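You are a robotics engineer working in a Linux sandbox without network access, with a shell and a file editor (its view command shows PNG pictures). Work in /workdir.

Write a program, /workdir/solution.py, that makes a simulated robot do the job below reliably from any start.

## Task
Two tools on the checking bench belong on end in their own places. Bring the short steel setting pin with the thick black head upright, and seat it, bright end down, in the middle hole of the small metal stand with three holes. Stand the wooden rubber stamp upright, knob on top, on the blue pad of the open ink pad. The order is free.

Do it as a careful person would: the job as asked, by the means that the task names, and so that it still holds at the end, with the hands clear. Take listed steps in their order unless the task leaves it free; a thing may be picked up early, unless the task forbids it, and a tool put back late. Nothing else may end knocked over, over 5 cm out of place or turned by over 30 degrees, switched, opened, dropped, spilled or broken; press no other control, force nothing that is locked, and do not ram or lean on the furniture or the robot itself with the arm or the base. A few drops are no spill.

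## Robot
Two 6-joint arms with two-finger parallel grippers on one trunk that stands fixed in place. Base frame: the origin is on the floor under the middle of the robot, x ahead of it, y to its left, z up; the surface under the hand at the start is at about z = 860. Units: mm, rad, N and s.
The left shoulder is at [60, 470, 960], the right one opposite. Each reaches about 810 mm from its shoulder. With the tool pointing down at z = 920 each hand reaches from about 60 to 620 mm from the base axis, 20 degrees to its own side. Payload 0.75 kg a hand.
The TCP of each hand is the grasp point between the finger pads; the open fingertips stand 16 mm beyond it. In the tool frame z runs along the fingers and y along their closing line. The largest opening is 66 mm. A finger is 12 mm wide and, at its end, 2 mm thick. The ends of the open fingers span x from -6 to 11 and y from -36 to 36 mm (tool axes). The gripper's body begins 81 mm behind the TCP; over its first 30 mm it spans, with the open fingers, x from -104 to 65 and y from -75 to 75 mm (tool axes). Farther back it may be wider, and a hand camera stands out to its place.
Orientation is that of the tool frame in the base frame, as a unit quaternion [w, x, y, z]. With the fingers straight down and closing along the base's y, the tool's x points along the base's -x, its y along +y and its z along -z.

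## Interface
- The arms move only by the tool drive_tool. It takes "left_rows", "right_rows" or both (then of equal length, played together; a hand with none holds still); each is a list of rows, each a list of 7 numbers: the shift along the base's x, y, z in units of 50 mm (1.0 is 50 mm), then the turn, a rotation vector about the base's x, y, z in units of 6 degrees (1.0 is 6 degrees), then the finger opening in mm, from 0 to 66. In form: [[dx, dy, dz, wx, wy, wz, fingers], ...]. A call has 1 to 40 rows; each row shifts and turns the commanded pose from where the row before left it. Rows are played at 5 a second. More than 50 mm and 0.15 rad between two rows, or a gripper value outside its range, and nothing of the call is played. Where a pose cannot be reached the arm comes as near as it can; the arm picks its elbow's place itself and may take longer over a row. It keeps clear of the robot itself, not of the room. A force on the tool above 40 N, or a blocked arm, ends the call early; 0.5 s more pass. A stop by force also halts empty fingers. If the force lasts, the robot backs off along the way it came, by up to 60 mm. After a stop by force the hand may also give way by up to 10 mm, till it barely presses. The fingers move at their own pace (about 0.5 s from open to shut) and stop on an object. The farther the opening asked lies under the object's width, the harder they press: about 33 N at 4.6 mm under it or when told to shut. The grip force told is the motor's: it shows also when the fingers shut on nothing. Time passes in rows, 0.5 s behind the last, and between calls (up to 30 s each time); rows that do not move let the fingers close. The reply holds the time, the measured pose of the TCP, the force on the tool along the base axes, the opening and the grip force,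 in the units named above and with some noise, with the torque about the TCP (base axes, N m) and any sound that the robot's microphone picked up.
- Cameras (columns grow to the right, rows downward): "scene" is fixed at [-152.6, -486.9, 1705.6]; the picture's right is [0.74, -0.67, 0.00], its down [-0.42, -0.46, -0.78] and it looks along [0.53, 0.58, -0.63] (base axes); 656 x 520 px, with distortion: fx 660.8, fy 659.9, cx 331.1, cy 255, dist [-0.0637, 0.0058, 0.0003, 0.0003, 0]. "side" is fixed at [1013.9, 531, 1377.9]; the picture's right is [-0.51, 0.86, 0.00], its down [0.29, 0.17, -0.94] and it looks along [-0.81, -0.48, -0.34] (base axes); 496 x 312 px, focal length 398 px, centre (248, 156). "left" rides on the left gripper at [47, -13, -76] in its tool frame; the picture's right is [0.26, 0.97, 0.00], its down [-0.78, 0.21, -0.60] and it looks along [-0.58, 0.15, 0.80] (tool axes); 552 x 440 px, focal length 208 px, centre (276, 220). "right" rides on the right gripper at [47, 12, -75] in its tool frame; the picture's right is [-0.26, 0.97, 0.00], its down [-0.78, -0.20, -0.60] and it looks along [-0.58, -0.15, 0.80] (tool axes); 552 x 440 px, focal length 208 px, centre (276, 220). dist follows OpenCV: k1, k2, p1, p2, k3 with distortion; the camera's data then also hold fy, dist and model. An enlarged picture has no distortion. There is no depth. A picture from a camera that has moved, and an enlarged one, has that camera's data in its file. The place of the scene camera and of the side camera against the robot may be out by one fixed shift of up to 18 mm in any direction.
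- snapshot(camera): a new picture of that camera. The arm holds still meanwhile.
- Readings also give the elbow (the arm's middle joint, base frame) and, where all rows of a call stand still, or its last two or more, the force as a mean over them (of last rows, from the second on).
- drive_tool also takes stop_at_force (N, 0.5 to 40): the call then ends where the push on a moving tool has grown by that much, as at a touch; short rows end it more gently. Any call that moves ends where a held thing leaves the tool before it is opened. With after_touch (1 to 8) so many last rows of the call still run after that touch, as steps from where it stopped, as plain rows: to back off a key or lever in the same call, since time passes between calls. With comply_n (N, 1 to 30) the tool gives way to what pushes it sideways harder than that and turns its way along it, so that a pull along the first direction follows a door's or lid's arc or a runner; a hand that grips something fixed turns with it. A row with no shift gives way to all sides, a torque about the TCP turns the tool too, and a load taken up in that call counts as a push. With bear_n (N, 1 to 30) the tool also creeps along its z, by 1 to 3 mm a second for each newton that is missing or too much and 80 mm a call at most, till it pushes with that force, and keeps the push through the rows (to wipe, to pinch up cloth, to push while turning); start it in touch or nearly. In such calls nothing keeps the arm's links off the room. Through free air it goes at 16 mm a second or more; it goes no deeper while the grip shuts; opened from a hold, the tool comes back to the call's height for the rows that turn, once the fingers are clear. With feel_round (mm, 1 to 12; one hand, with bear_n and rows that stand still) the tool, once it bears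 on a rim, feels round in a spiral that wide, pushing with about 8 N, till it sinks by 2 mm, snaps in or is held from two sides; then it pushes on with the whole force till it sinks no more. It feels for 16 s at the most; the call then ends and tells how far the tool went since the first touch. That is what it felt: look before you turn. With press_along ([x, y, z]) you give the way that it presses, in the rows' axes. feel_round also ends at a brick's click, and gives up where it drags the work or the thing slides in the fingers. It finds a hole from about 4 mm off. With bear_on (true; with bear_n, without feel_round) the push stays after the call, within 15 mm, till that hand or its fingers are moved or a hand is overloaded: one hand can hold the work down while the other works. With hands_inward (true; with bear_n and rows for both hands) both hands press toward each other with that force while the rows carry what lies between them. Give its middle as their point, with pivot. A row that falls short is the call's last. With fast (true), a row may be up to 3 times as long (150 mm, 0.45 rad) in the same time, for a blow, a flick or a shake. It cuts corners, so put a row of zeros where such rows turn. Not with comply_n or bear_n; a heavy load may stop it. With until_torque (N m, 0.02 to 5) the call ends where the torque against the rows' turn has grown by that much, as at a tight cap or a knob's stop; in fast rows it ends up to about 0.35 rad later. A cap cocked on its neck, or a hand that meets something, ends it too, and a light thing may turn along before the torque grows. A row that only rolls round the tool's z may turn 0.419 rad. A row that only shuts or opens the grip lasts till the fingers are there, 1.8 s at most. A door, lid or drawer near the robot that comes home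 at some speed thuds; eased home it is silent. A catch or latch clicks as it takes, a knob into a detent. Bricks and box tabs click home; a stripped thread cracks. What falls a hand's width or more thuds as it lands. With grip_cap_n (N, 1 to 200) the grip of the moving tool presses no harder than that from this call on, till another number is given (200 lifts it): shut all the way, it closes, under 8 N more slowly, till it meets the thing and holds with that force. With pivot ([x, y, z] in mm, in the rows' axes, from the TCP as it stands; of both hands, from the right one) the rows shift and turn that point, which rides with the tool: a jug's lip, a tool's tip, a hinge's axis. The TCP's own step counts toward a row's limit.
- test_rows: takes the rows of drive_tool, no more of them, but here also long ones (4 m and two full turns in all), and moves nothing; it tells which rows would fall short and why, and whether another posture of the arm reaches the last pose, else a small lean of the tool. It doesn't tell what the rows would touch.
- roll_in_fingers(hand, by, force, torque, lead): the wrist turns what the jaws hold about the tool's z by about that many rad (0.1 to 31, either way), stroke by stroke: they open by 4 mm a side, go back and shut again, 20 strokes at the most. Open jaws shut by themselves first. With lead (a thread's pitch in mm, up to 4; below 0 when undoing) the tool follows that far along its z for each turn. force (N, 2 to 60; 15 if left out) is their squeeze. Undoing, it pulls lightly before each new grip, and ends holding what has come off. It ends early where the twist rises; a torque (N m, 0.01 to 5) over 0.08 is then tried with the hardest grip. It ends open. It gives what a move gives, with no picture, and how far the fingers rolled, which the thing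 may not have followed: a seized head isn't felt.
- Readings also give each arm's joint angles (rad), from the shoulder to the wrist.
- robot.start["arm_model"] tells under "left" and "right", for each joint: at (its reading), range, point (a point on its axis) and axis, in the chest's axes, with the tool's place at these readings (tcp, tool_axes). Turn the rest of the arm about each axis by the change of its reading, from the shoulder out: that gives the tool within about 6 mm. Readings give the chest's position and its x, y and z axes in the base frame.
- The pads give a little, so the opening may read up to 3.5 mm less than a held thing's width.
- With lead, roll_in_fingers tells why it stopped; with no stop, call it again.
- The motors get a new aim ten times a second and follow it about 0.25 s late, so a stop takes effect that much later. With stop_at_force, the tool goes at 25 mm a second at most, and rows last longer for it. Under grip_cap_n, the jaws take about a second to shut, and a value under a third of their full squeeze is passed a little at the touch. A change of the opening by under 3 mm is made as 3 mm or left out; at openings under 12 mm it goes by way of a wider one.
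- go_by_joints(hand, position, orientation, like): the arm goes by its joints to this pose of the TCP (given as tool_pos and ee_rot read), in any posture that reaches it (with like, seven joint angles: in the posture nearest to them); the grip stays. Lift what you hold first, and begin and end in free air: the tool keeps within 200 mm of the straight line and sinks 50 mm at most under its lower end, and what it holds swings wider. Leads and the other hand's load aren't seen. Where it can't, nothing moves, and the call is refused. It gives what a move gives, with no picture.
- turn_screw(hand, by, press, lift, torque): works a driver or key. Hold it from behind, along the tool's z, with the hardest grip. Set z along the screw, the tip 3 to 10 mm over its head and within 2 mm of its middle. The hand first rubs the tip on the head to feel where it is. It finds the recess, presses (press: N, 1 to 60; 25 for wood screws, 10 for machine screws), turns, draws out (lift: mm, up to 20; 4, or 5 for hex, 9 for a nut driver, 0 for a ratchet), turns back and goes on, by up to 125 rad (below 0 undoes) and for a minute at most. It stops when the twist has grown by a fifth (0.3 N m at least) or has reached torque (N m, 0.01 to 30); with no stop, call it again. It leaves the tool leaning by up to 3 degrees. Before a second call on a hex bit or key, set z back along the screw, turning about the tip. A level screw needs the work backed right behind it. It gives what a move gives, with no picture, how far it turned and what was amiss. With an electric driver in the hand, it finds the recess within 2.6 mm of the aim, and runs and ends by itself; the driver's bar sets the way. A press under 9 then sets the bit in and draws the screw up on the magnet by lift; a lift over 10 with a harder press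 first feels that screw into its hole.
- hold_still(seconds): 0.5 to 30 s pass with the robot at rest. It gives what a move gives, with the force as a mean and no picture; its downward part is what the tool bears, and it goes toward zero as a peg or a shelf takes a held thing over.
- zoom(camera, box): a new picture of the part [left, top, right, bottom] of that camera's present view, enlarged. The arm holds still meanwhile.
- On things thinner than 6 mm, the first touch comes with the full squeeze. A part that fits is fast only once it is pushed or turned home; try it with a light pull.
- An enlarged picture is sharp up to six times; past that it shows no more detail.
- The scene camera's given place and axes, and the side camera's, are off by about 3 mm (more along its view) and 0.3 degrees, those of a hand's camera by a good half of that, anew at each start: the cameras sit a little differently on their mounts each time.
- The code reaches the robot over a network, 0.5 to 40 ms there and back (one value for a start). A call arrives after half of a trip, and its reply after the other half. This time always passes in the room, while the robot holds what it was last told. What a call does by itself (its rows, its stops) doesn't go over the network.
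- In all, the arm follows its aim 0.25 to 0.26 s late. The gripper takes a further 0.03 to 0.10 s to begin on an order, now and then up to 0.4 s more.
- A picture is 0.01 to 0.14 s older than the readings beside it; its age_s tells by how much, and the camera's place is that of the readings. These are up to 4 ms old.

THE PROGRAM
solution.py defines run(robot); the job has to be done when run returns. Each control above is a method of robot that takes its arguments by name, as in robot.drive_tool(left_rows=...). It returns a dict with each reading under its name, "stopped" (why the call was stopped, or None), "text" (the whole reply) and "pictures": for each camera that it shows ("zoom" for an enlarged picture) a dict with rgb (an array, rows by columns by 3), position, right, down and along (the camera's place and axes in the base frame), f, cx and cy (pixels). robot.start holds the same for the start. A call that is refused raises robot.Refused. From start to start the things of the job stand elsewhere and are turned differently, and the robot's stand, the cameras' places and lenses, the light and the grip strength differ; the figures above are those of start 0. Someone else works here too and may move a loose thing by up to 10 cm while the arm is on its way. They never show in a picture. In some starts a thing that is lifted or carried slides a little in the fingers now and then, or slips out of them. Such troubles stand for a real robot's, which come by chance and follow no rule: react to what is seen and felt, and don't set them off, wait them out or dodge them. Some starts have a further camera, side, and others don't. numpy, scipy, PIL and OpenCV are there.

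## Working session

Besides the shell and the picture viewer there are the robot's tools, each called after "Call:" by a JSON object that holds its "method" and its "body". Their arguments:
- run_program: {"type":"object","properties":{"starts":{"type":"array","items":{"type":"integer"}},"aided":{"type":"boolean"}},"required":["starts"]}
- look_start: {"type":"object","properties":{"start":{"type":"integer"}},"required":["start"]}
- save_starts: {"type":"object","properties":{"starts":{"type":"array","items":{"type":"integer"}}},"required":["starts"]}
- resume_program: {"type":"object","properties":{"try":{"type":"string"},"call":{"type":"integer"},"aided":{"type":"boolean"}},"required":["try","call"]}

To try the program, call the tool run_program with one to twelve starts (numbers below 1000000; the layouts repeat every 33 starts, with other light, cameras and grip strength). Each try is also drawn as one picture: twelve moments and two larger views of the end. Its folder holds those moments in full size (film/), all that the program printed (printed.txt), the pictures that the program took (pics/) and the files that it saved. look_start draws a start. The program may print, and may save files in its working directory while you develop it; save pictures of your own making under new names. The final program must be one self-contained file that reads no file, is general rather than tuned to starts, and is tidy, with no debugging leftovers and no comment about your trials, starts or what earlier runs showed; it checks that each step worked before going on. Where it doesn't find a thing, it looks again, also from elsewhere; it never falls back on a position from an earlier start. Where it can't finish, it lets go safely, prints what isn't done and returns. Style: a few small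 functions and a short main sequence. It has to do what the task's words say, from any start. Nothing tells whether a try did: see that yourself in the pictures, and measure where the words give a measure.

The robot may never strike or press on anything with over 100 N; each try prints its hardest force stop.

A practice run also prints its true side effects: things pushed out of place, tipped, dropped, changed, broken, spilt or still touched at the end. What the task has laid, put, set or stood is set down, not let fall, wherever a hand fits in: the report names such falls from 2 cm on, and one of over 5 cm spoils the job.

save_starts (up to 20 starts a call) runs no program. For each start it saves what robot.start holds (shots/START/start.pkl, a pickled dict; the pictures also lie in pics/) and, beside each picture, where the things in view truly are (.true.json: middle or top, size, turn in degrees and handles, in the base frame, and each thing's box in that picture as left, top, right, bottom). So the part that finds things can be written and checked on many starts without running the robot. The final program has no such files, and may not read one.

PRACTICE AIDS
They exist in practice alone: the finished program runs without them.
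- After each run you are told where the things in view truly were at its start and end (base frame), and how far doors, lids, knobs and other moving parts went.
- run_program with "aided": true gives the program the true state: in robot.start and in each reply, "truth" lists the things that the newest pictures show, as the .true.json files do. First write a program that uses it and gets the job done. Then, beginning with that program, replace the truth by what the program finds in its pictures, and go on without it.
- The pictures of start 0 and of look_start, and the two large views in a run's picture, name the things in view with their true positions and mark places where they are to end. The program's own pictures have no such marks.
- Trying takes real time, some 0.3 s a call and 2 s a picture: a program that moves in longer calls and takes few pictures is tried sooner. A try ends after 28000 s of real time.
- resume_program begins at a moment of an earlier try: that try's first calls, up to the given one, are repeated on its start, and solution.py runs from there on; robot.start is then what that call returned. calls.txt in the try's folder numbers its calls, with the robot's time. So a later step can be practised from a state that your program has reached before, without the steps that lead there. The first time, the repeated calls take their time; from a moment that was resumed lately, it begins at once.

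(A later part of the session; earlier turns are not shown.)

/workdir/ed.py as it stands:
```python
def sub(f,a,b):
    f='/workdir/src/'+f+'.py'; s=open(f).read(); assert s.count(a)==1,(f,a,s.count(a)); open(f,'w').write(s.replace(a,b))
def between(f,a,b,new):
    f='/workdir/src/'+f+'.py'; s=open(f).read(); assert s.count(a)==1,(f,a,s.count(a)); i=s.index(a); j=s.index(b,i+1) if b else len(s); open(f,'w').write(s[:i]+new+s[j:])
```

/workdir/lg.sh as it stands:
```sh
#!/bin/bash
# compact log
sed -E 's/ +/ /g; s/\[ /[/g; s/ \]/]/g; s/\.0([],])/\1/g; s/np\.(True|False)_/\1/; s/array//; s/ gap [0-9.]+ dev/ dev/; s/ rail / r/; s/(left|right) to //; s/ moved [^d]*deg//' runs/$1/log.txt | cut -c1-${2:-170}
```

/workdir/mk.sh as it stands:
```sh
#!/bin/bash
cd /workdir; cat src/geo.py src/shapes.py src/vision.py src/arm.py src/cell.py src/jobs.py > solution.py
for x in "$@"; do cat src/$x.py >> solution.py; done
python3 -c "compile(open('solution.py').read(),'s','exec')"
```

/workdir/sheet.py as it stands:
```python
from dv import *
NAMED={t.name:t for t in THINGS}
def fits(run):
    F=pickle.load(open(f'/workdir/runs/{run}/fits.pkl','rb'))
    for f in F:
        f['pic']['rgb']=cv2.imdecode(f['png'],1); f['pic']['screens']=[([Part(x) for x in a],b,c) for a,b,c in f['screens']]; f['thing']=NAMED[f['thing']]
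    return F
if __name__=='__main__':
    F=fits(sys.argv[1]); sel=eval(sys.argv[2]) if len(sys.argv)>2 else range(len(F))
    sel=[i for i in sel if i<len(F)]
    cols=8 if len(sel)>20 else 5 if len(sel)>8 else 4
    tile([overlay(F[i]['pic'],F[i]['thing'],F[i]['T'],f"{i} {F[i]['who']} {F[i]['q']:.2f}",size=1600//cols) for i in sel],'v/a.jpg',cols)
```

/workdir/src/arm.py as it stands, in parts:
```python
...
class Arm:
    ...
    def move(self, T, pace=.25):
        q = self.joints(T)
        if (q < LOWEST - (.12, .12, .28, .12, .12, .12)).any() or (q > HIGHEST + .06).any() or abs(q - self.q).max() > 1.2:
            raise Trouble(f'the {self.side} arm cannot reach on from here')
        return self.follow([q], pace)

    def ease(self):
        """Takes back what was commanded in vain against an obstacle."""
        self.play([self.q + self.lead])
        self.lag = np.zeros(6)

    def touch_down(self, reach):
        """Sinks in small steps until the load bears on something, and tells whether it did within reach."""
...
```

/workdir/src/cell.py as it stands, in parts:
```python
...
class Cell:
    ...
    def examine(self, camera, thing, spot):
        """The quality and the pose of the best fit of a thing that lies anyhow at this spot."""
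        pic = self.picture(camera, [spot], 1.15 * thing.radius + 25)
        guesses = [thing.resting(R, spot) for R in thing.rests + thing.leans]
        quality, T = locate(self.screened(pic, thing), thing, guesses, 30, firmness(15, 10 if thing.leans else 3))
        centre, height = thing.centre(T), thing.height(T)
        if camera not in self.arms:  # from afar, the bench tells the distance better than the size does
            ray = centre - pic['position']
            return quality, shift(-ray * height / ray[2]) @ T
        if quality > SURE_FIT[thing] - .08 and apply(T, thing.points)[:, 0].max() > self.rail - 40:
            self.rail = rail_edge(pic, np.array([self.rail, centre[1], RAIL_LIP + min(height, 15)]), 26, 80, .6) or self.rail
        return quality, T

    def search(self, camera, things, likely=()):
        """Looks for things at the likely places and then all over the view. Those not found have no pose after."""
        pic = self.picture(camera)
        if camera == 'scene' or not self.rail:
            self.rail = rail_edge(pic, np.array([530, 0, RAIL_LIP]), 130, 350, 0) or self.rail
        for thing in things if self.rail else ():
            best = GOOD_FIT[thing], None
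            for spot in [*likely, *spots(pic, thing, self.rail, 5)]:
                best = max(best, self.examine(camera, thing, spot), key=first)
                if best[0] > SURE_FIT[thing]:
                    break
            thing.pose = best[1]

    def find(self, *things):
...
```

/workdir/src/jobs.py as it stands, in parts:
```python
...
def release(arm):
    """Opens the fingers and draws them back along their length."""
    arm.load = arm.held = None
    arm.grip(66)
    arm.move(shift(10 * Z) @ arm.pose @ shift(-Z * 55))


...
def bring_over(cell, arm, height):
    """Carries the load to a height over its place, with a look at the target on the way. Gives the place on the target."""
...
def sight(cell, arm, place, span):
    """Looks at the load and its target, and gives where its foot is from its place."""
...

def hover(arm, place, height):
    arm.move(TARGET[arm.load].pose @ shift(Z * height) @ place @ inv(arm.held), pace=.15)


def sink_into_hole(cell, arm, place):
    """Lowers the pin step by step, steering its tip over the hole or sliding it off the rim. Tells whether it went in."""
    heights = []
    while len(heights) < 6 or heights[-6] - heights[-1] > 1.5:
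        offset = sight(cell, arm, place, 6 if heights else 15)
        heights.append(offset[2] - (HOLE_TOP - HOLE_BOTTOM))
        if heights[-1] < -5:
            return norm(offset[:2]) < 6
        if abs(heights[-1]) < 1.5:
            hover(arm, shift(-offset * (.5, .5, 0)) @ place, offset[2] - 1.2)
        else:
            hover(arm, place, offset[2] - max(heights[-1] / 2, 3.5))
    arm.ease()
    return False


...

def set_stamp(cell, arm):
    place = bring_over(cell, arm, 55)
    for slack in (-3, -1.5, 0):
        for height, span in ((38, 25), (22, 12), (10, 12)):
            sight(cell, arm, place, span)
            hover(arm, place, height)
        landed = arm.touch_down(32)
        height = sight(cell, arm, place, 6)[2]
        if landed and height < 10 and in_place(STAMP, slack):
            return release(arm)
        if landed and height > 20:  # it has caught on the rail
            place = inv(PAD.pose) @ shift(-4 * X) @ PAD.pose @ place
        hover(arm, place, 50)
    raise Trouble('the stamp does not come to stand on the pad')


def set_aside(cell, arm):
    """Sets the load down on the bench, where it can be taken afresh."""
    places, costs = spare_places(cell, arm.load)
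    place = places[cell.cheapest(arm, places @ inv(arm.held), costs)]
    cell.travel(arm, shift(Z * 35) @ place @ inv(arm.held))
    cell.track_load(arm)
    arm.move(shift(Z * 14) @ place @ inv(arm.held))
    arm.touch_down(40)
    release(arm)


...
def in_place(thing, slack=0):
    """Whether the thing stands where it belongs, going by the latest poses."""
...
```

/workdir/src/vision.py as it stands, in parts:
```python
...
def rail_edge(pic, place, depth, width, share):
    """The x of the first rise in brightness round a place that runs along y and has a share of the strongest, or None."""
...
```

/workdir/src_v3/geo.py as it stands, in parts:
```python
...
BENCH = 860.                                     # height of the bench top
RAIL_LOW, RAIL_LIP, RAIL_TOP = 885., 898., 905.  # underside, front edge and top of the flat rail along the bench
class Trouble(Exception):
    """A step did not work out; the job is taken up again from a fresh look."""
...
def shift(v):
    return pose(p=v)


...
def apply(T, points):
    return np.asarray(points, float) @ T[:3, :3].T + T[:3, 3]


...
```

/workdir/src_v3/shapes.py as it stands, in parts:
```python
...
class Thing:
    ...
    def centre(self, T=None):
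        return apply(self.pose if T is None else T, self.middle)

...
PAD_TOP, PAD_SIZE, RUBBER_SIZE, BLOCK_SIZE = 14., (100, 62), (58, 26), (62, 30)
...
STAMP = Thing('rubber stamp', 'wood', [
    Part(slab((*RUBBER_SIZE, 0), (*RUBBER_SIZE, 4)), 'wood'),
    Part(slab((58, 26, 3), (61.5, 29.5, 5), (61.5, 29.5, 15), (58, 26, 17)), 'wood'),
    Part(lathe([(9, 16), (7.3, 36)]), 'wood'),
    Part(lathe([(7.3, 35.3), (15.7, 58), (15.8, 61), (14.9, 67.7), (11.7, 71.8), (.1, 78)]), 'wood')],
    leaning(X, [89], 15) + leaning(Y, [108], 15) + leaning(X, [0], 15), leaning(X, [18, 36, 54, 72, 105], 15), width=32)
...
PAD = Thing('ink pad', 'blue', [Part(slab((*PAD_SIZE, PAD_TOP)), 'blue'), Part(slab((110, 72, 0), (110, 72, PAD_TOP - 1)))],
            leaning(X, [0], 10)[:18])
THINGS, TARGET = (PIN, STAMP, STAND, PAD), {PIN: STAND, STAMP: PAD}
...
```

View /workdir/runs/021_start45/film.png

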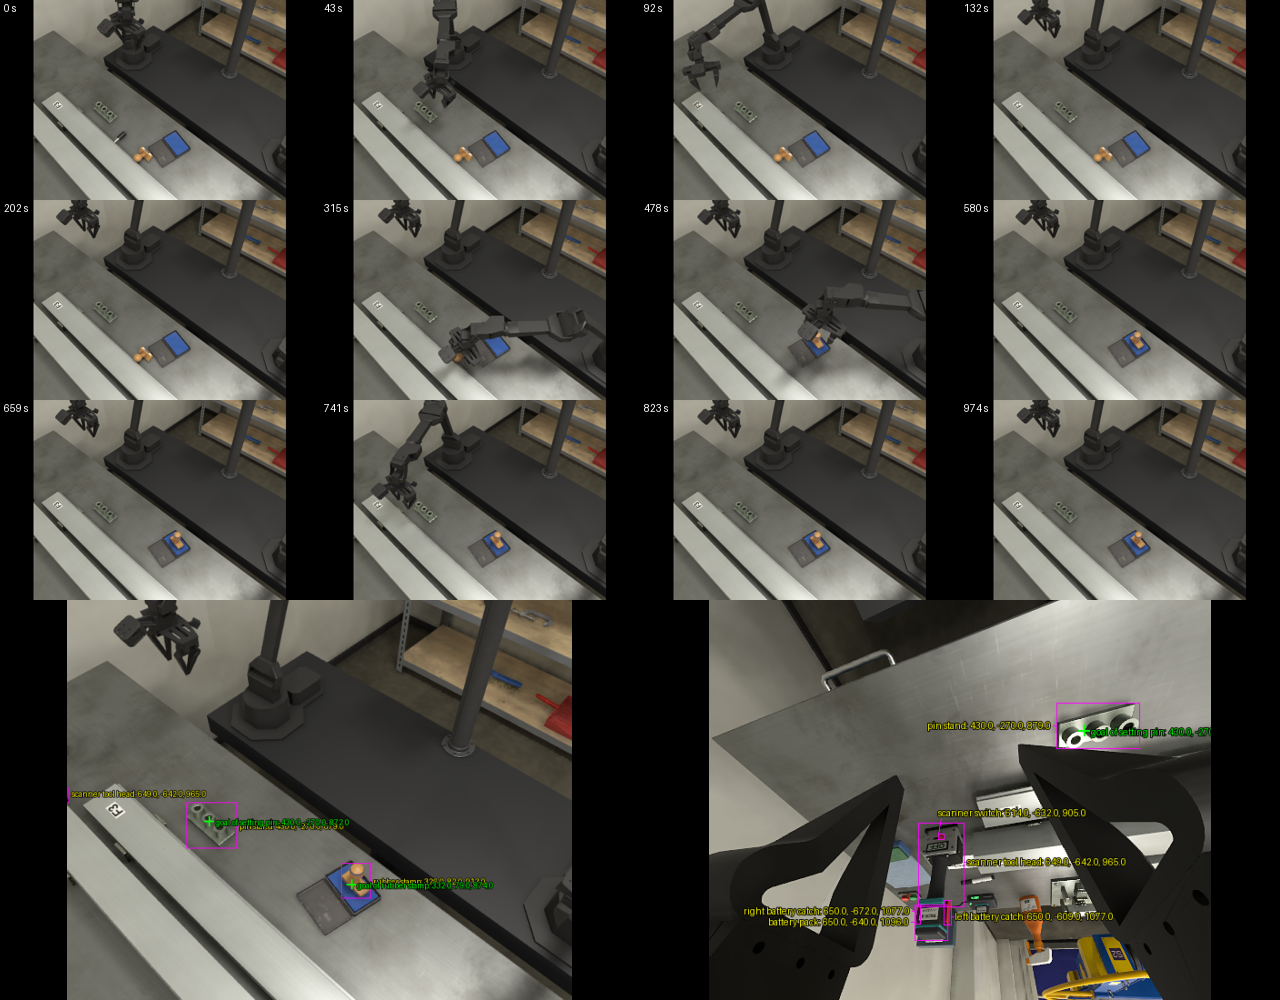

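```bash
cd /workdir; ./lg.sh 021_start30 150 | awk '/PLAN left/{c++} c>=2' | grep -v "move\|track_load\|EASE" | sed -E 's/ true / T/; s/tilt None //; s/ dev.*//' | sed -n '8,75p' | cut -c1-130
```

```text
[100 125.7] grip left 0 -> 29.7
[102 128] HELD True [-0.4 0.3 5.5] axis [-35. -1. -94.] gap 29.7
[103 131.5] swing [456.2 285.6 1004.2] z [33. 9. -94.] q [-0.5 0.1 1.7 0.3 1.1 -0.9] err [-0.6 0.2 4.6] r532.0
[105 131.5] fit#51 examine k pad q=0.33 c=[526.9 178.4 852.2] tilt 1 T[522, 168, 874] yaw -167.0
[106 131.5] fit#52 examine k pad q=0.27 c=[487.7 172.4 851.5] tilt 1 T[522, 168, 874] yaw -167.0
[107 131.5] HELD True [-0.6 0.4 6.1] axis [-34. -1. -94.] gap 29.7
[108 135.2] swing [502.3 173.4 980.3] z [36. 6. -93.] q [-0.7 0.5 1.2 0.3 1.2 -0.9] err [-0.4 1.7 -6.] r532.0
[109 135.2] HELD True [-0.9 0.5 6.4] axis [-35. -1. -94.] gap 29.7
[109 135.2] fit#55 track k pad q=0.38 c=[531.7 174. 867.8] tilt 1 T[522, 168, 874] yaw -167.0
[109 135.2] SIGHT [-4.1 7.3 33.4]
[111 137.4] HELD True [-0.7 0.3 5.2] axis [-36. -1. -93.] gap 29.7
[111 137.4] fit#57 track k pad q=0.34 c=[532. 174.7 869.6] tilt 1 T[522, 168, 874] yaw -167.0
[111 137.4] SIGHT [-2. -0.5 37.6]
[113 140.1] HELD True [-0.9 0.5 6.4] axis [-35. -1. -94.] gap 29.7
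[113 140.1] fit#59 track k pad q=0.33 c=[531.2 174.1 868.8] tilt 1 T[522, 168, 874] yaw -167.0
[113 140.1] SIGHT [2.1 -1.1 30.1]
[118 146.5] TOUCH True
[119 146.5] HELD True [-1.2 0.5 6.1] axis [-61. 1. -79.] gap 29.9
[119 146.5] fit#61 track k pad q=0.24 c=[528.5 171. 870.7] tilt 1 T[522, 168, 874] yaw -167.0
[119 146.5] SIGHT [-13.2 2.5 4.6]
[121 152] HELD True [-2.5 0.7 7.1] axis [-63. 1. -77.] gap 29.9
[121 152] fit#63 track k pad q=0.26 c=[533.6 170.4 873.3] tilt 2 T[521, 169, 874] yaw -167.0
[121 152] SIGHT [-5.3 1.8 45.5]
[123 154.9] HELD True [-2.6 0.7 7.2] axis [-64. 1. -77.] gap 29.9
[123 154.9] fit#65 track k pad q=0.23 c=[532.3 168.6 876.6] tilt 2 T[521, 169, 874] yaw -167.0
[123 154.9] SIGHT [1.3 2.1 34.5]
[125 157.4] HELD True [-2.6 0.8 7.2] axis [-64. 1. -77.] gap 29.9
[125 157.4] fit#67 track k pad q=0.26 c=[532. 167.7 877.5] tilt 2 T[521, 169, 874] yaw -167.0
[125 157.4] SIGHT [2.9 1.2 29.7]
[130 163.7] TOUCH True
[131 163.7] HELD True [-3.6 0.7 3.2] axis [-58. -6. -82.] gap 28.3
[131 163.7] fit#69 track k pad q=0.30 c=[532.6 165.6 876.4] tilt 2 T[521, 169, 874] yaw -167.0
[131 163.7] SIGHT [6.5 -1.2 31.1]
[133 167.8] HELD True [-2.8 0.5 2.3] axis [-49. -6. -87.] gap 28.1
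[133 167.8] fit#71 track k pad q=0.26 c=[531.3 169.6 875.7] tilt 2 T[521, 169, 874] yaw -167.0
[133 167.8] SIGHT [1.8 0. 30.7]
[135 170.8] HELD True [-2.9 0.6 2.5] axis [-49. -6. -87.] gap 28.1
[135 170.8] fit#73 track k pad q=0.30 c=[532. 172.7 873.] tilt 2 T[521, 169, 874] yaw -167.0
[135 170.8] SIGHT [-0.4 -2.6 41.9]
[137 173.6] HELD True [-2.9 0.6 2.2] axis [-51. -6. -86.] gap 28.1
[137 173.6] fit#75 track k pad q=0.30 c=[530.7 169.7 873.4] tilt 3 T[521, 169, 874] yaw -167.0
[137 173.6] SIGHT [1.5 1.1 24.1]
[142 179.7] TOUCH True
[143 179.7] HELD True [-3.6 0.6 2.] axis [-57. -6. -82.] gap 27.6
[143 179.7] fit#77 track k pad q=0.29 c=[530.2 168.6 873.4] tilt 3 T[521, 169, 874] yaw -167.0
[143 179.7] SIGHT [1.3 -0.2 24.6]
[144 182.8] PRINT the stamp does not come to stand on the pad
[145 183.9] grip left 0 -> 27.6
[147 187] swing [418.3 268. 987.1] z [62. 17. -77.] q [-0.8 -0. 2. 0.8 0.9 -1.5] err [-0.1 0.6 5.1] r532.0
[149 187] fit#78 examine k pad q=0.38 c=[528.6 161.1 866.9] tilt 2 T[521, 169, 874] yaw -167.0
[149 187] RAIL 522.0
[150 187] fit#79 examine k pad q=0.33 c=[505.9 157.4 864.9] tilt 2 T[521, 169, 874] yaw -167.0
[151 187] HELD True [-2.4 0.4 0.5] axis [-55. -6. -83.] gap 27.6
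[152 190.5] swing [493. 155.4 988.1] z [57. 3. -82.] q [-0.8 0.4 1.4 0.5 1. -1.2] err [-0. 2.8 -8.1] r522.0
[153 190.5] HELD True [-3.7 0.6 2.] axis [-58. -6. -81.] gap 27.6
[153 190.5] fit#82 track k pad q=0.36 c=[531.7 167.8 874.2] tilt 2 T[521, 169, 874] yaw -167.0
[153 190.5] SIGHT [-3.3 -2.3 39.1]
[155 193.1] HELD True [-4. 0.7 2.3] axis [-58. -6. -81.] gap 27.6
[155 193.1] fit#84 track k pad q=0.30 c=[532.3 167.8 872.9] tilt 2 T[521, 169, 874] yaw -167.0
[155 193.1] SIGHT [-0.4 -2.2 41.4]
[157 195.9] HELD True [-2.9 0.5 1.1] axis [-56. -7. -82.] gap 27.6
[157 195.9] fit#86 track k pad q=0.28 c=[528. 164. 873.5] tilt 2 T[521, 169, 874] yaw -167.0
[157 195.9] SIGHT [3.8 3.2 21.4]
[164 203.5] TOUCH True
[165 203.5] HELD True [-2.1 0.4 -0.] axis [-55. -7. -83.] gap 27.6
[165 203.5] fit#88 track k pad q=0.28 c=[527.8 162.3 873.1] tilt 2 T[521, 169, 874] yaw -167.0
[165 203.5] SIGHT [2. 2.7 3.2]
[167 207.5] HELD True [-3.9 0.7 2.2] axis [-58. -7. -81.] gap 27.6
```

```bash
cd /workdir; export OMP_NUM_THREADS=1; cat > e7.py <<'E'
from ed import *
between('cell',"        centre, height = thing.centre(T), thing.height(T)\n","    def search(",'''        if camera not in self.arms:  # from afar, the bench tells the distance better than the size does
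            ray = thing.centre(T) - pic['position']
            T = shift(-ray * thing.height(T) / ray[2]) @ T
        return quality, T

''')
sub('cell',"""            thing.pose = best[1]
""","""            thing.pose = T = best[1]
            if camera in self.arms and T is not None and apply(T, thing.points)[:, 0].max() > self.rail - 40:
                lip = np.array([self.rail, thing.centre()[1], RAIL_LIP + np.clip(thing.height(T), -20, 15)])
                self.rail = rail_edge(pic, lip, 26, 80, .6) or self.rail
""")
between('jobs',"def hover(","def sink_into_hole(",'''def hover(arm, place, height):
    return arm.move(TARGET[arm.load].pose @ shift(Z * height) @ place @ inv(arm.held), pace=.15)


''')
between('jobs',"def set_stamp(","def set_aside(",'''def sink_to_pad(cell, arm, place):
    """Lowers the stamp step by step to just over the pad. Tells whether it got past the rail."""
    for height, span in ((40, 25), (22, 12), (10, 12)):
        sight(cell, arm, place, span)
        if not hover(arm, place, height) and height < RAIL_TOP - BENCH - PAD_TOP:
            arm.ease()
            return False
    return True


def set_stamp(cell, arm):
    place = bring_over(cell, arm, 55)
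    for slack in (-3, -2, -1, 0):
        if not sink_to_pad(cell, arm, place):
            place = inv(PAD.pose) @ shift(-4 * X) @ PAD.pose @ place
        elif arm.touch_down(32) and sight(cell, arm, place, 6)[2] < 10 and in_place(STAMP, slack):
            return release(arm)
        hover(arm, place, 50)
    raise Trouble('the stamp does not come to stand on the pad')


''')
E
python3 e7.py; ./mk.sh dev; cat > t28.py <<'E'
from sheet import *
import glob,re
# rail from the full snapshot is not recorded in fits; check only that it runs on saved pictures
E
ls runs/021_start45/pics | head -20; ls runs/021_start45; tail -5 runs/021_start45/calls.txt; ./lg.sh 021_start45 150 | grep -n "PLAN left" | head
```

```text
000_left.json
000_left.png
000_right.json
000_right.png
000_scene.json
000_scene.png
000_side.json
000_side.png
001_scene.json
001_scene.png
002_zoom.json
002_zoom.png
003_zoom.json
003_zoom.png
004_zoom.json
004_zoom.png
005_zoom.json
005_zoom.png
008_right.json
008_right.png
calls.txt
film
film.png
fits.pkl
log.txt
pics
plays.pkl
printed.txt
solution.py
868 964.5 s zoom
869 966.2 s drive_tool
870 969.1 s drive_tool
871 973.7 s drive_tool
872 973.7 s zoom
221:[221 227.7] PLAN left 48 direct False
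238:[235 252.5] PLAN left 120 direct False
255:[248 266.3] PLAN left 120 direct False
272:[261 280.3] PLAN left 120 direct False
289:[274 293.5] PLAN left 120 direct False
302:[282 308] PLAN left 70 direct False
333:[308 344.6] PLAN left 0 direct True
837:[822 912.4] PLAN left 55 direct False
884:[865 954.9] PLAN left 48 direct False
```

Call:
{"method": "run_program", "body": {"starts": [63,66,68,69,72,74,76,77,79,80], "aided": true}}

```text
start 63: the program ran to its end; ended at 217 s after 161 calls; force stops 0; side effects: none; picture: runs/022_start63/film.png
truly, at the start (base frame, mm): setting pin middle [484.0, -69.0, 871.0], turned -89.0 degrees; middle pin stand hole top [430.0, -220.0, 872.0], turned -90.0 degrees; rubber stamp middle [485.0, 77.0, 895.0], turned -72.0 degrees; ink pad top [522.0, 168.0, 874.0], turned -167.0 degrees; left battery catch middle [650.0, -558.0, 1077.0], turned to 0.0 degrees (shut 0.0, open 50.0); battery pack middle [650.0, -590.0, 1096.0], turned -90.0 degrees; right battery catch middle [650.0, -622.0, 1077.0], turned to 0.0 degrees (shut 0.0, open 50.0); pin stand middle [430.0, -220.0, 879.0], turned -90.0 degrees; scanner switch middle [614.0, -582.0, 905.0], slid to 0.0 (shut 0.0, open 16.0); scanner tool head middle [649.0, -592.0, 965.0], turned -90.0 degrees; left bench drawer middle [398.0, 397.0, 741.0], slid to 0.0 (shut 0.0, open 360.0)
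truly, at the end (base frame, mm): setting pin middle [432.0, -219.0, 912.0], turned 78.0 degrees; middle pin stand hole top [431.0, -220.0, 872.0], turned -90.0 degrees; rubber stamp middle [487.0, 173.0, 913.0], turned 101.0 degrees; ink pad top [520.0, 177.0, 874.0], turned -168.0 degrees; left battery catch middle [650.0, -558.0, 1077.0], turned to 0.0 degrees (shut 0.0, open 50.0); battery pack middle [650.0, -590.0, 1096.0], turned -90.0 degrees; right battery catch middle [650.0, -622.0, 1077.0], turned to 0.0 degrees (shut 0.0, open 50.0); pin stand middle [431.0, -220.0, 879.0], turned -90.0 degrees; scanner switch middle [614.0, -582.0, 905.0], slid to 0.0 (shut 0.0, open 16.0); scanner tool head middle [649.0, -592.0, 965.0], turned -90.0 degrees; left bench drawer middle [398.0, 397.0, 741.0], slid to 0.0 (shut 0.0, open 360.0)
truly, parts that move: left battery catch turns from 0 (shut) to 50 (open) degrees: 0 at the start, 0 to 0 on the way, 0 at the end; right battery catch turns from 0 (shut) to 50 (open) degrees: 0 at the start, 0 to 0 on the way, 0 at the end; scanner switch slides from 0 (shut) to 16 (open) mm: 0 at the start, 0 to 0 on the way, 0 at the end; left bench drawer slides from 0 (shut) to 360 (open) mm: 0 at the start, 0 to 0 on the way, 0 at the end; middle bench drawer slides from 0 (shut) to 360 (open) mm: 0 at the start, 0 to 0 on the way, 0 at the end

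start 66: the program ran to its end; ended at 154 s after 118 calls; force stops 0; side effects: none; picture: runs/022_start66/film.png
truly, at the start (base frame, mm): setting pin middle [484.0, -69.0, 871.0], turned -89.0 degrees; middle pin stand hole top [430.0, -220.0, 872.0], turned -90.0 degrees; rubber stamp middle [492.0, 70.0, 897.0], turned -90.0 degrees; ink pad top [382.0, 286.0, 874.0], turned 51.0 degrees; ink pad middle [354.0, 309.0, 868.0], turned 51.0 degrees; left battery catch middle [650.0, -558.0, 1077.0], turned to 0.0 degrees (shut 0.0, open 50.0); battery pack middle [650.0, -590.0, 1096.0], turned -90.0 degrees; right battery catch middle [650.0, -622.0, 1077.0], turned to 0.0 degrees (shut 0.0, open 50.0); pin stand middle [430.0, -220.0, 879.0], turned -90.0 degrees; scanner switch middle [614.0, -582.0, 905.0], slid to 0.0 (shut 0.0, open 16.0); scanner tool head middle [649.0, -592.0, 965.0], turned -90.0 degrees; left bench drawer middle [398.0, 397.0, 741.0], slid to 0.0 (shut 0.0, open 360.0)
truly, at the end (base frame, mm): setting pin middle [430.0, -219.0, 912.0], turned 81.0 degrees; middle pin stand hole top [430.0, -220.0, 872.0], turned -90.0 degrees; rubber stamp middle [382.0, 289.0, 913.0], turned -129.0 degrees; ink pad top [382.0, 286.0, 874.0], turned 51.0 degrees; ink pad middle [354.0, 309.0, 868.0], turned 51.0 degrees; left battery catch middle [650.0, -558.0, 1077.0], turned to 0.0 degrees (shut 0.0, open 50.0); battery pack middle [650.0, -590.0, 1096.0], turned -90.0 degrees; right battery catch middle [650.0, -622.0, 1077.0], turned to 0.0 degrees (shut 0.0, open 50.0); pin stand middle [430.0, -220.0, 879.0], turned -90.0 degrees; scanner tool head middle [649.0, -592.0, 965.0], turned -90.0 degrees
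truly, parts that move: left battery catch turns from 0 (shut) to 50 (open) degrees: 0 at the start, 0 to 0 on the way, 0 at the end; right battery catch turns from 0 (shut) to 50 (open) degrees: 0 at the start, 0 to 0 on the way, 0 at the end; scanner switch slides from 0 (shut) to 16 (open) mm: 0 at the start, 0 to 0 on the way, 0 at the end; left bench drawer slides from 0 (shut) to 360 (open) mm: 0 at the start, 0 to 0 on the way, 0 at the end; middle bench drawer slides from 0 (shut) to 360 (open) mm: 0 at the start, 0 to 0 on the way, 0 at the end

start 68: the program ran to its end; ended at 163 s after 130 calls; force stops 0; side effects: none; picture: runs/022_start68/film.png
truly, at the start (base frame, mm): setting pin middle [484.0, -69.0, 871.0], turned -89.0 degrees; middle pin stand hole top [430.0, -220.0, 872.0], turned -90.0 degrees; rubber stamp middle [492.0, 70.0, 897.0], turned -90.0 degrees; ink pad top [434.0, 301.0, 874.0], turned -18.0 degrees; ink pad middle [445.0, 335.0, 868.0], turned -18.0 degrees; left battery catch middle [650.0, -558.0, 1077.0], turned to 0.0 degrees (shut 0.0, open 50.0); battery pack middle [650.0, -590.0, 1096.0], turned -90.0 degrees; right battery catch middle [650.0, -622.0, 1077.0], turned to 0.0 degrees (shut 0.0, open 50.0); pin stand middle [430.0, -220.0, 879.0], turned -90.0 degrees; scanner switch middle [614.0, -582.0, 905.0], slid to 0.0 (shut 0.0, open 16.0); scanner tool head middle [649.0, -592.0, 965.0], turned -90.0 degrees; left bench drawer middle [398.0, 397.0, 741.0], slid to 0.0 (shut 0.0, open 360.0)
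truly, at the end (base frame, mm): setting pin middle [433.0, -218.0, 912.0], turned 81.0 degrees; middle pin stand hole top [432.0, -219.0, 872.0], turned -90.0 degrees; rubber stamp middle [435.0, 297.0, 913.0], turned -18.0 degrees; ink pad top [434.0, 300.0, 874.0], turned -18.0 degrees; ink pad middle [445.0, 335.0, 868.0], turned -18.0 degrees; left battery catch middle [650.0, -558.0, 1077.0], turned to 0.0 degrees (shut 0.0, open 50.0); battery pack middle [650.0, -590.0, 1096.0], turned -90.0 degrees; right battery catch middle [650.0, -622.0, 1077.0], turned to 0.0 degrees (shut 0.0, open 50.0); pin stand middle [432.0, -219.0, 879.0], turned -90.0 degrees; scanner tool head middle [649.0, -592.0, 965.0], turned -90.0 degrees
truly, parts that move: left battery catch turns from 0 (shut) to 50 (open) degrees: 0 at the start, 0 to 0 on the way, 0 at the end; right battery catch turns from 0 (shut) to 50 (open) degrees: 0 at the start, 0 to 0 on the way, 0 at the end; scanner switch slides from 0 (shut) to 16 (open) mm: 0 at the start, 0 to 0 on the way, 0 at the end; left bench drawer slides from 0 (shut) to 360 (open) mm: 0 at the start, 0 to 0 on the way, 0 at the end; middle bench drawer slides from 0 (shut) to 360 (open) mm: 0 at the start, 0 to 0 on the way, 0 at the end

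start 69: the program ran to its end; ended at 168 s after 130 calls; force stops 0; side effects: none; picture: runs/022_start69/film.png
truly, at the start (base frame, mm): setting pin middle [534.0, -69.0, 871.0], turned -89.0 degrees; middle pin stand hole top [480.0, -220.0, 872.0], turned -90.0 degrees; rubber stamp middle [542.0, 70.0, 897.0], turned -90.0 degrees; ink pad top [376.0, 195.0, 874.0], turned -2.0 degrees; ink pad middle [377.0, 231.0, 868.0], turned -2.0 degrees; left battery catch middle [700.0, -558.0, 1077.0], turned to 0.0 degrees (shut 0.0, open 50.0); pin stand middle [480.0, -220.0, 879.0], turned -90.0 degrees; battery pack middle [700.0, -590.0, 1096.0], turned -90.0 degrees; right battery catch middle [700.0, -622.0, 1077.0], turned to 0.0 degrees (shut 0.0, open 50.0); left bench drawer middle [448.0, 397.0, 741.0], slid to 0.0 (shut 0.0, open 360.0)
truly, at the end (base frame, mm): setting pin middle [481.0, -220.0, 912.0], turned 82.0 degrees; middle pin stand hole top [480.0, -220.0, 872.0], turned -90.0 degrees; rubber stamp middle [377.0, 192.0, 913.0], turned -2.0 degrees; ink pad top [376.0, 195.0, 874.0], turned -2.0 degrees; ink pad middle [377.0, 231.0, 868.0], turned -2.0 degrees; pin stand middle [480.0, -220.0, 879.0], turned -90.0 degrees; left battery catch middle [700.0, -558.0, 1077.0], turned to 0.0 degrees (shut 0.0, open 50.0); battery pack middle [700.0, -590.0, 1096.0], turned -90.0 degrees; right battery catch middle [700.0, -622.0, 1077.0], turned to 0.0 degrees (shut 0.0, open 50.0); left bench drawer middle [448.0, 397.0, 741.0], slid to 0.0 (shut 0.0, open 360.0)
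truly, parts that move: left battery catch turns from 0 (shut) to 50 (open) degrees: 0 at the start, 0 to 0 on the way, 0 at the end; right battery catch turns from 0 (shut) to 50 (open) degrees: 0 at the start, 0 to 0 on the way, 0 at the end; left bench drawer slides from 0 (shut) to 360 (open) mm: 0 at the start, 0 to 0 on the way, 0 at the end; middle bench drawer slides from 0 (shut) to 360 (open) mm: 0 at the start, 0 to 0 on the way, 0 at the end; scanner switch slides from 0 (shut) to 16 (open) mm: 0 at the start, 0 to 0 on the way, 0 at the end

start 72: the program ran to its end; ended at 160 s after 124 calls; force stops 0; side effects: none; picture: runs/022_start72/film.png
truly, at the start (base frame, mm): setting pin middle [484.0, -69.0, 871.0], turned -89.0 degrees; middle pin stand hole top [430.0, -220.0, 872.0], turned -90.0 degrees; rubber stamp middle [492.0, 70.0, 897.0], turned -90.0 degrees; ink pad top [292.0, 294.0, 874.0], turned -67.0 degrees; ink pad middle [325.0, 308.0, 868.0], turned -67.0 degrees; left battery catch middle [650.0, -558.0, 1077.0], turned to 0.0 degrees (shut 0.0, open 50.0); battery pack middle [650.0, -590.0, 1096.0], turned -90.0 degrees; right battery catch middle [650.0, -622.0, 1077.0], turned to 0.0 degrees (shut 0.0, open 50.0); pin stand middle [430.0, -220.0, 879.0], turned -90.0 degrees; scanner switch middle [614.0, -582.0, 905.0], slid to 0.0 (shut 0.0, open 16.0); scanner tool head middle [649.0, -592.0, 965.0], turned -90.0 degrees; left bench drawer middle [398.0, 397.0, 741.0], slid to 0.0 (shut 0.0, open 360.0)
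truly, at the end (base frame, mm): setting pin middle [435.0, -221.0, 912.0], turned 81.0 degrees; middle pin stand hole top [434.0, -221.0, 872.0], turned -90.0 degrees; rubber stamp middle [292.0, 296.0, 913.0], turned -67.0 degrees; ink pad top [292.0, 294.0, 874.0], turned -67.0 degrees; ink pad middle [325.0, 308.0, 868.0], turned -67.0 degrees; left battery catch middle [650.0, -558.0, 1077.0], turned to 0.0 degrees (shut 0.0, open 50.0); battery pack middle [650.0, -590.0, 1096.0], turned -90.0 degrees; right battery catch middle [650.0, -622.0, 1077.0], turned to 0.0 degrees (shut 0.0, open 50.0); pin stand middle [434.0, -221.0, 879.0], turned -90.0 degrees; scanner switch middle [614.0, -582.0, 905.0], slid to 0.0 (shut 0.0, open 16.0); scanner tool head middle [649.0, -592.0, 965.0], turned -90.0 degrees
truly, parts that move: left battery catch turns from 0 (shut) to 50 (open) degrees: 0 at the start, 0 to 0 on the way, 0 at the end; right battery catch turns from 0 (shut) to 50 (open) degrees: 0 at the start, 0 to 0 on the way, 0 at the end; scanner switch slides from 0 (shut) to 16 (open) mm: 0 at the start, 0 to 0 on the way, 0 at the end; left bench drawer slides from 0 (shut) to 360 (open) mm: 0 at the start, 0 to 0 on the way, 0 at the end; middle bench drawer slides from 0 (shut) to 360 (open) mm: 0 at the start, 0 to 0 on the way, 0 at the end

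start 74: the program ran to its end; ended at 224 s after 176 calls; force stops 0; side effects: none; picture: runs/022_start74/film.png
truly, at the start (base frame, mm): setting pin middle [534.0, -69.0, 871.0], turned -89.0 degrees; middle pin stand hole top [480.0, -220.0, 872.0], turned -90.0 degrees; rubber stamp middle [542.0, 70.0, 897.0], turned -90.0 degrees; ink pad top [467.0, 341.0, 874.0], turned -30.0 degrees; ink pad middle [485.0, 372.0, 868.0], turned -30.0 degrees; left battery catch middle [700.0, -558.0, 1077.0], turned to 0.0 degrees (shut 0.0, open 50.0); battery pack middle [700.0, -590.0, 1096.0], turned -90.0 degrees; pin stand middle [480.0, -220.0, 879.0], turned -90.0 degrees; right battery catch middle [700.0, -622.0, 1077.0], turned to 0.0 degrees (shut 0.0, open 50.0); left bench drawer middle [448.0, 397.0, 741.0], slid to 0.0 (shut 0.0, open 360.0)
truly, at the end (base frame, mm): setting pin middle [481.0, -219.0, 912.0], turned 107.0 degrees; middle pin stand hole top [481.0, -219.0, 872.0], turned -90.0 degrees; rubber stamp middle [467.0, 340.0, 913.0], turned -30.0 degrees; ink pad top [467.0, 341.0, 874.0], turned -30.0 degrees; ink pad middle [485.0, 372.0, 868.0], turned -30.0 degrees; left battery catch middle [700.0, -558.0, 1077.0], turned to 0.0 degrees (shut 0.0, open 50.0); pin stand middle [481.0, -219.0, 879.0], turned -90.0 degrees; battery pack middle [700.0, -590.0, 1096.0], turned -90.0 degrees; right battery catch middle [700.0, -622.0, 1077.0], turned to 0.0 degrees (shut 0.0, open 50.0)
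truly, parts that move: left battery catch turns from 0 (shut) to 50 (open) degrees: 0 at the start, 0 to 0 on the way, 0 at the end; right battery catch turns from 0 (shut) to 50 (open) degrees: 0 at the start, 0 to 0 on the way, 0 at the end; left bench drawer slides from 0 (shut) to 360 (open) mm: 0 at the start, 0 to 0 on the way, 0 at the end; middle bench drawer slides from 0 (shut) to 360 (open) mm: 0 at the start, 0 to 0 on the way, 0 at the end; scanner switch slides from 0 (shut) to 16 (open) mm: 0 at the start, 0 to 0 on the way, 0 at the end

start 76: the program ran to its end; ended at 163 s after 122 calls; force stops 0; side effects: none; picture: runs/022_start76/film.png
truly, at the start (base frame, mm): setting pin middle [534.0, -69.0, 871.0], turned -89.0 degrees; middle pin stand hole top [480.0, -220.0, 872.0], turned -90.0 degrees; rubber stamp middle [542.0, 70.0, 897.0], turned -90.0 degrees; ink pad top [391.0, 225.0, 874.0], turned 10.0 degrees; ink pad middle [385.0, 261.0, 868.0], turned 10.0 degrees; left battery catch middle [700.0, -558.0, 1077.0], turned to 0.0 degrees (shut 0.0, open 50.0); pin stand middle [480.0, -220.0, 879.0], turned -90.0 degrees; battery pack middle [700.0, -590.0, 1096.0], turned -90.0 degrees; right battery catch middle [700.0, -622.0, 1077.0], turned to 0.0 degrees (shut 0.0, open 50.0); left bench drawer middle [448.0, 397.0, 741.0], slid to 0.0 (shut 0.0, open 360.0)
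truly, at the end (base frame, mm): setting pin middle [480.0, -219.0, 912.0], turned 80.0 degrees; middle pin stand hole top [480.0, -220.0, 872.0], turned -90.0 degrees; rubber stamp middle [392.0, 225.0, 913.0], turned 10.0 degrees; ink pad top [391.0, 225.0, 874.0], turned 10.0 degrees; ink pad middle [385.0, 261.0, 868.0], turned 10.0 degrees; left battery catch middle [700.0, -558.0, 1077.0], turned to 0.0 degrees (shut 0.0, open 50.0); pin stand middle [480.0, -220.0, 879.0], turned -90.0 degrees; battery pack middle [700.0, -590.0, 1096.0], turned -90.0 degrees; right battery catch middle [700.0, -622.0, 1077.0], turned to 0.0 degrees (shut 0.0, open 50.0); left bench drawer middle [448.0, 397.0, 741.0], slid to 0.0 (shut 0.0, open 360.0)
truly, parts that move: left battery catch turns from 0 (shut) to 50 (open) degrees: 0 at the start, 0 to 0 on the way, 0 at the end; right battery catch turns from 0 (shut) to 50 (open) degrees: 0 at the start, 0 to 0 on the way, 0 at the end; left bench drawer slides from 0 (shut) to 360 (open) mm: 0 at the start, 0 to 0 on the way, 0 at the end; middle bench drawer slides from 0 (shut) to 360 (open) mm: 0 at the start, 0 to 0 on the way, 0 at the end; scanner switch slides from 0 (shut) to 16 (open) mm: 0 at the start, 0 to 0 on the way, 0 at the end

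start 77: the program ran to its end; ended at 162 s after 126 calls; force stops 0; side effects: none; picture: runs/022_start77/film.png
truly, at the start (base frame, mm): setting pin middle [484.0, -69.0, 871.0], turned -89.0 degrees; middle pin stand hole top [430.0, -220.0, 872.0], turned -90.0 degrees; rubber stamp middle [492.0, 70.0, 897.0], turned -90.0 degrees; ink pad top [278.0, 207.0, 874.0], turned -90.0 degrees; left battery catch middle [650.0, -558.0, 1077.0], turned to 0.0 degrees (shut 0.0, open 50.0); battery pack middle [650.0, -590.0, 1096.0], turned -90.0 degrees; right battery catch middle [650.0, -622.0, 1077.0], turned to 0.0 degrees (shut 0.0, open 50.0); ink pad middle [314.0, 207.0, 868.0], turned -90.0 degrees; pin stand middle [430.0, -220.0, 879.0], turned -90.0 degrees; scanner switch middle [614.0, -582.0, 905.0], slid to 0.0 (shut 0.0, open 16.0); scanner tool head middle [649.0, -592.0, 965.0], turned -90.0 degrees; left bench drawer middle [398.0, 397.0, 741.0], slid to 0.0 (shut 0.0, open 360.0)
truly, at the end (base frame, mm): setting pin middle [432.0, -219.0, 912.0], turned 81.0 degrees; middle pin stand hole top [431.0, -219.0, 872.0], turned -90.0 degrees; rubber stamp middle [280.0, 206.0, 913.0], turned -89.0 degrees; ink pad top [278.0, 207.0, 874.0], turned -90.0 degrees; left battery catch middle [650.0, -558.0, 1077.0], turned to 0.0 degrees (shut 0.0, open 50.0); battery pack middle [650.0, -590.0, 1096.0], turned -90.0 degrees; ink pad middle [314.0, 207.0, 868.0], turned -90.0 degrees; right battery catch middle [650.0, -622.0, 1077.0], turned to 0.0 degrees (shut 0.0, open 50.0); pin stand middle [431.0, -219.0, 879.0], turned -90.0 degrees; left bench drawer middle [398.0, 397.0, 741.0], slid to 0.0 (shut 0.0,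 open 360.0); scanner tool head middle [649.0, -592.0, 965.0], turned -90.0 degrees
truly, parts that move: left battery catch turns from 0 (shut) to 50 (open) degrees: 0 at the start, 0 to 0 on the way, 0 at the end; right battery catch turns from 0 (shut) to 50 (open) degrees: 0 at the start, 0 to 0 on the way, 0 at the end; scanner switch slides from 0 (shut) to 16 (open) mm: 0 at the start, 0 to 0 on the way, 0 at the end; left bench drawer slides from 0 (shut) to 360 (open) mm: 0 at the start, 0 to 0 on the way, 0 at the end; middle bench drawer slides from 0 (shut) to 360 (open) mm: 0 at the start, 0 to 0 on the way, 0 at the end

start 79: the program ran to its end; ended at 211 s after 154 calls; force stops 0; side effects: none; picture: runs/022_start79/film.png
truly, at the start (base frame, mm): setting pin middle [534.0, -69.0, 871.0], turned -89.0 degrees; middle pin stand hole top [480.0, -220.0, 872.0], turned -90.0 degrees; rubber stamp middle [542.0, 70.0, 897.0], turned -90.0 degrees; ink pad top [458.0, 279.0, 874.0], turned 147.0 degrees; ink pad middle [438.0, 249.0, 868.0], turned 147.0 degrees; left battery catch middle [700.0, -558.0, 1077.0], turned to 0.0 degrees (shut 0.0, open 50.0); battery pack middle [700.0, -590.0, 1096.0], turned -90.0 degrees; pin stand middle [480.0, -220.0, 879.0], turned -90.0 degrees; right battery catch middle [700.0, -622.0, 1077.0], turned to 0.0 degrees (shut 0.0, open 50.0); left bench drawer middle [448.0, 397.0, 741.0], slid to 0.0 (shut 0.0, open 360.0)
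truly, at the end (base frame, mm): setting pin middle [483.0, -218.0, 912.0], turned 74.0 degrees; middle pin stand hole top [482.0, -219.0, 872.0], turned -90.0 degrees; rubber stamp middle [461.0, 280.0, 913.0], turned -34.0 degrees; ink pad top [458.0, 279.0, 874.0], turned 147.0 degrees; ink pad middle [438.0, 249.0, 868.0], turned 147.0 degrees; left battery catch middle [700.0, -558.0, 1077.0], turned to 0.0 degrees (shut 0.0, open 50.0); battery pack middle [700.0, -590.0, 1096.0], turned -90.0 degrees; pin stand middle [482.0, -219.0, 879.0], turned -90.0 degrees; right battery catch middle [700.0, -622.0, 1077.0], turned to 0.0 degrees (shut 0.0, open 50.0)
truly, parts that move: left battery catch turns from 0 (shut) to 50 (open) degrees: 0 at the start, 0 to 0 on the way, 0 at the end; right battery catch turns from 0 (shut) to 50 (open) degrees: 0 at the start, 0 to 0 on the way, 0 at the end; left bench drawer slides from 0 (shut) to 360 (open) mm: 0 at the start, 0 to 0 on the way, 0 at the end; middle bench drawer slides from 0 (shut) to 360 (open) mm: 0 at the start, 0 to 0 on the way, 0 at the end; scanner switch slides from 0 (shut) to 16 (open) mm: 0 at the start, 0 to 0 on the way, 0 at the end
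the fingers missed the rubber stamp
the fingers missed the rubber stamp

start 80: the program ran to its end; ended at 151 s after 117 calls; force stops 0; side effects: none; picture: runs/022_start80/film.png
truly, at the start (base frame, mm): setting pin middle [484.0, -69.0, 871.0], turned -89.0 degrees; middle pin stand hole top [430.0, -220.0, 872.0], turned -90.0 degrees; rubber stamp middle [492.0, 70.0, 897.0], turned -90.0 degrees; ink pad top [453.0, 347.0, 874.0], turned 129.0 degrees; ink pad middle [425.0, 324.0, 868.0], turned 129.0 degrees; left battery catch middle [650.0, -558.0, 1077.0], turned to 0.0 degrees (shut 0.0, open 50.0); battery pack middle [650.0, -590.0, 1096.0], turned -90.0 degrees; right battery catch middle [650.0, -622.0, 1077.0], turned to 0.0 degrees (shut 0.0, open 50.0); pin stand middle [430.0, -220.0, 879.0], turned -90.0 degrees; scanner tool head middle [649.0, -592.0, 965.0], turned -90.0 degrees; left bench drawer middle [398.0, 397.0, 741.0], slid to 0.0 (shut 0.0, open 360.0)
truly, at the end (base frame, mm): setting pin middle [433.0, -218.0, 912.0], turned 81.0 degrees; middle pin stand hole top [432.0, -219.0, 872.0], turned -90.0 degrees; rubber stamp middle [453.0, 347.0, 913.0], turned -52.0 degrees; ink pad top [453.0, 347.0, 874.0], turned 129.0 degrees; ink pad middle [425.0, 324.0, 868.0], turned 129.0 degrees; left battery catch middle [650.0, -558.0, 1077.0], turned to 0.0 degrees (shut 0.0, open 50.0); battery pack middle [650.0, -590.0, 1096.0], turned -90.0 degrees; right battery catch middle [650.0, -622.0, 1077.0], turned to 0.0 degrees (shut 0.0, open 50.0); pin stand middle [432.0, -219.0, 879.0], turned -90.0 degrees; left bench drawer middle [398.0, 397.0, 741.0], slid to 0.0 (shut 0.0, open 360.0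); scanner tool head middle [649.0, -592.0, 965.0], turned -90.0 degrees
truly, parts that move: left battery catch turns from 0 (shut) to 50 (open) degrees: 0 at the start, 0 to 0 on the way, 0 at the end; right battery catch turns from 0 (shut) to 50 (open) degrees: 0 at the start, 0 to 0 on the way, 0 at the end; left bench drawer slides from 0 (shut) to 360 (open) mm: 0 at the start, 0 to 0 on the way, 0 at the end; middle bench drawer slides from 0 (shut) to 360 (open) mm: 0 at the start, 0 to 0 on the way, 0 at the end; scanner switch slides from 0 (shut) to 16 (open) mm: 0 at the start, 0 to 0 on the way, 0 at the end
the left arm stopped short: stopped in row 10 (left hand): the held thing left the tool; the commanded pose is now the measured one
```

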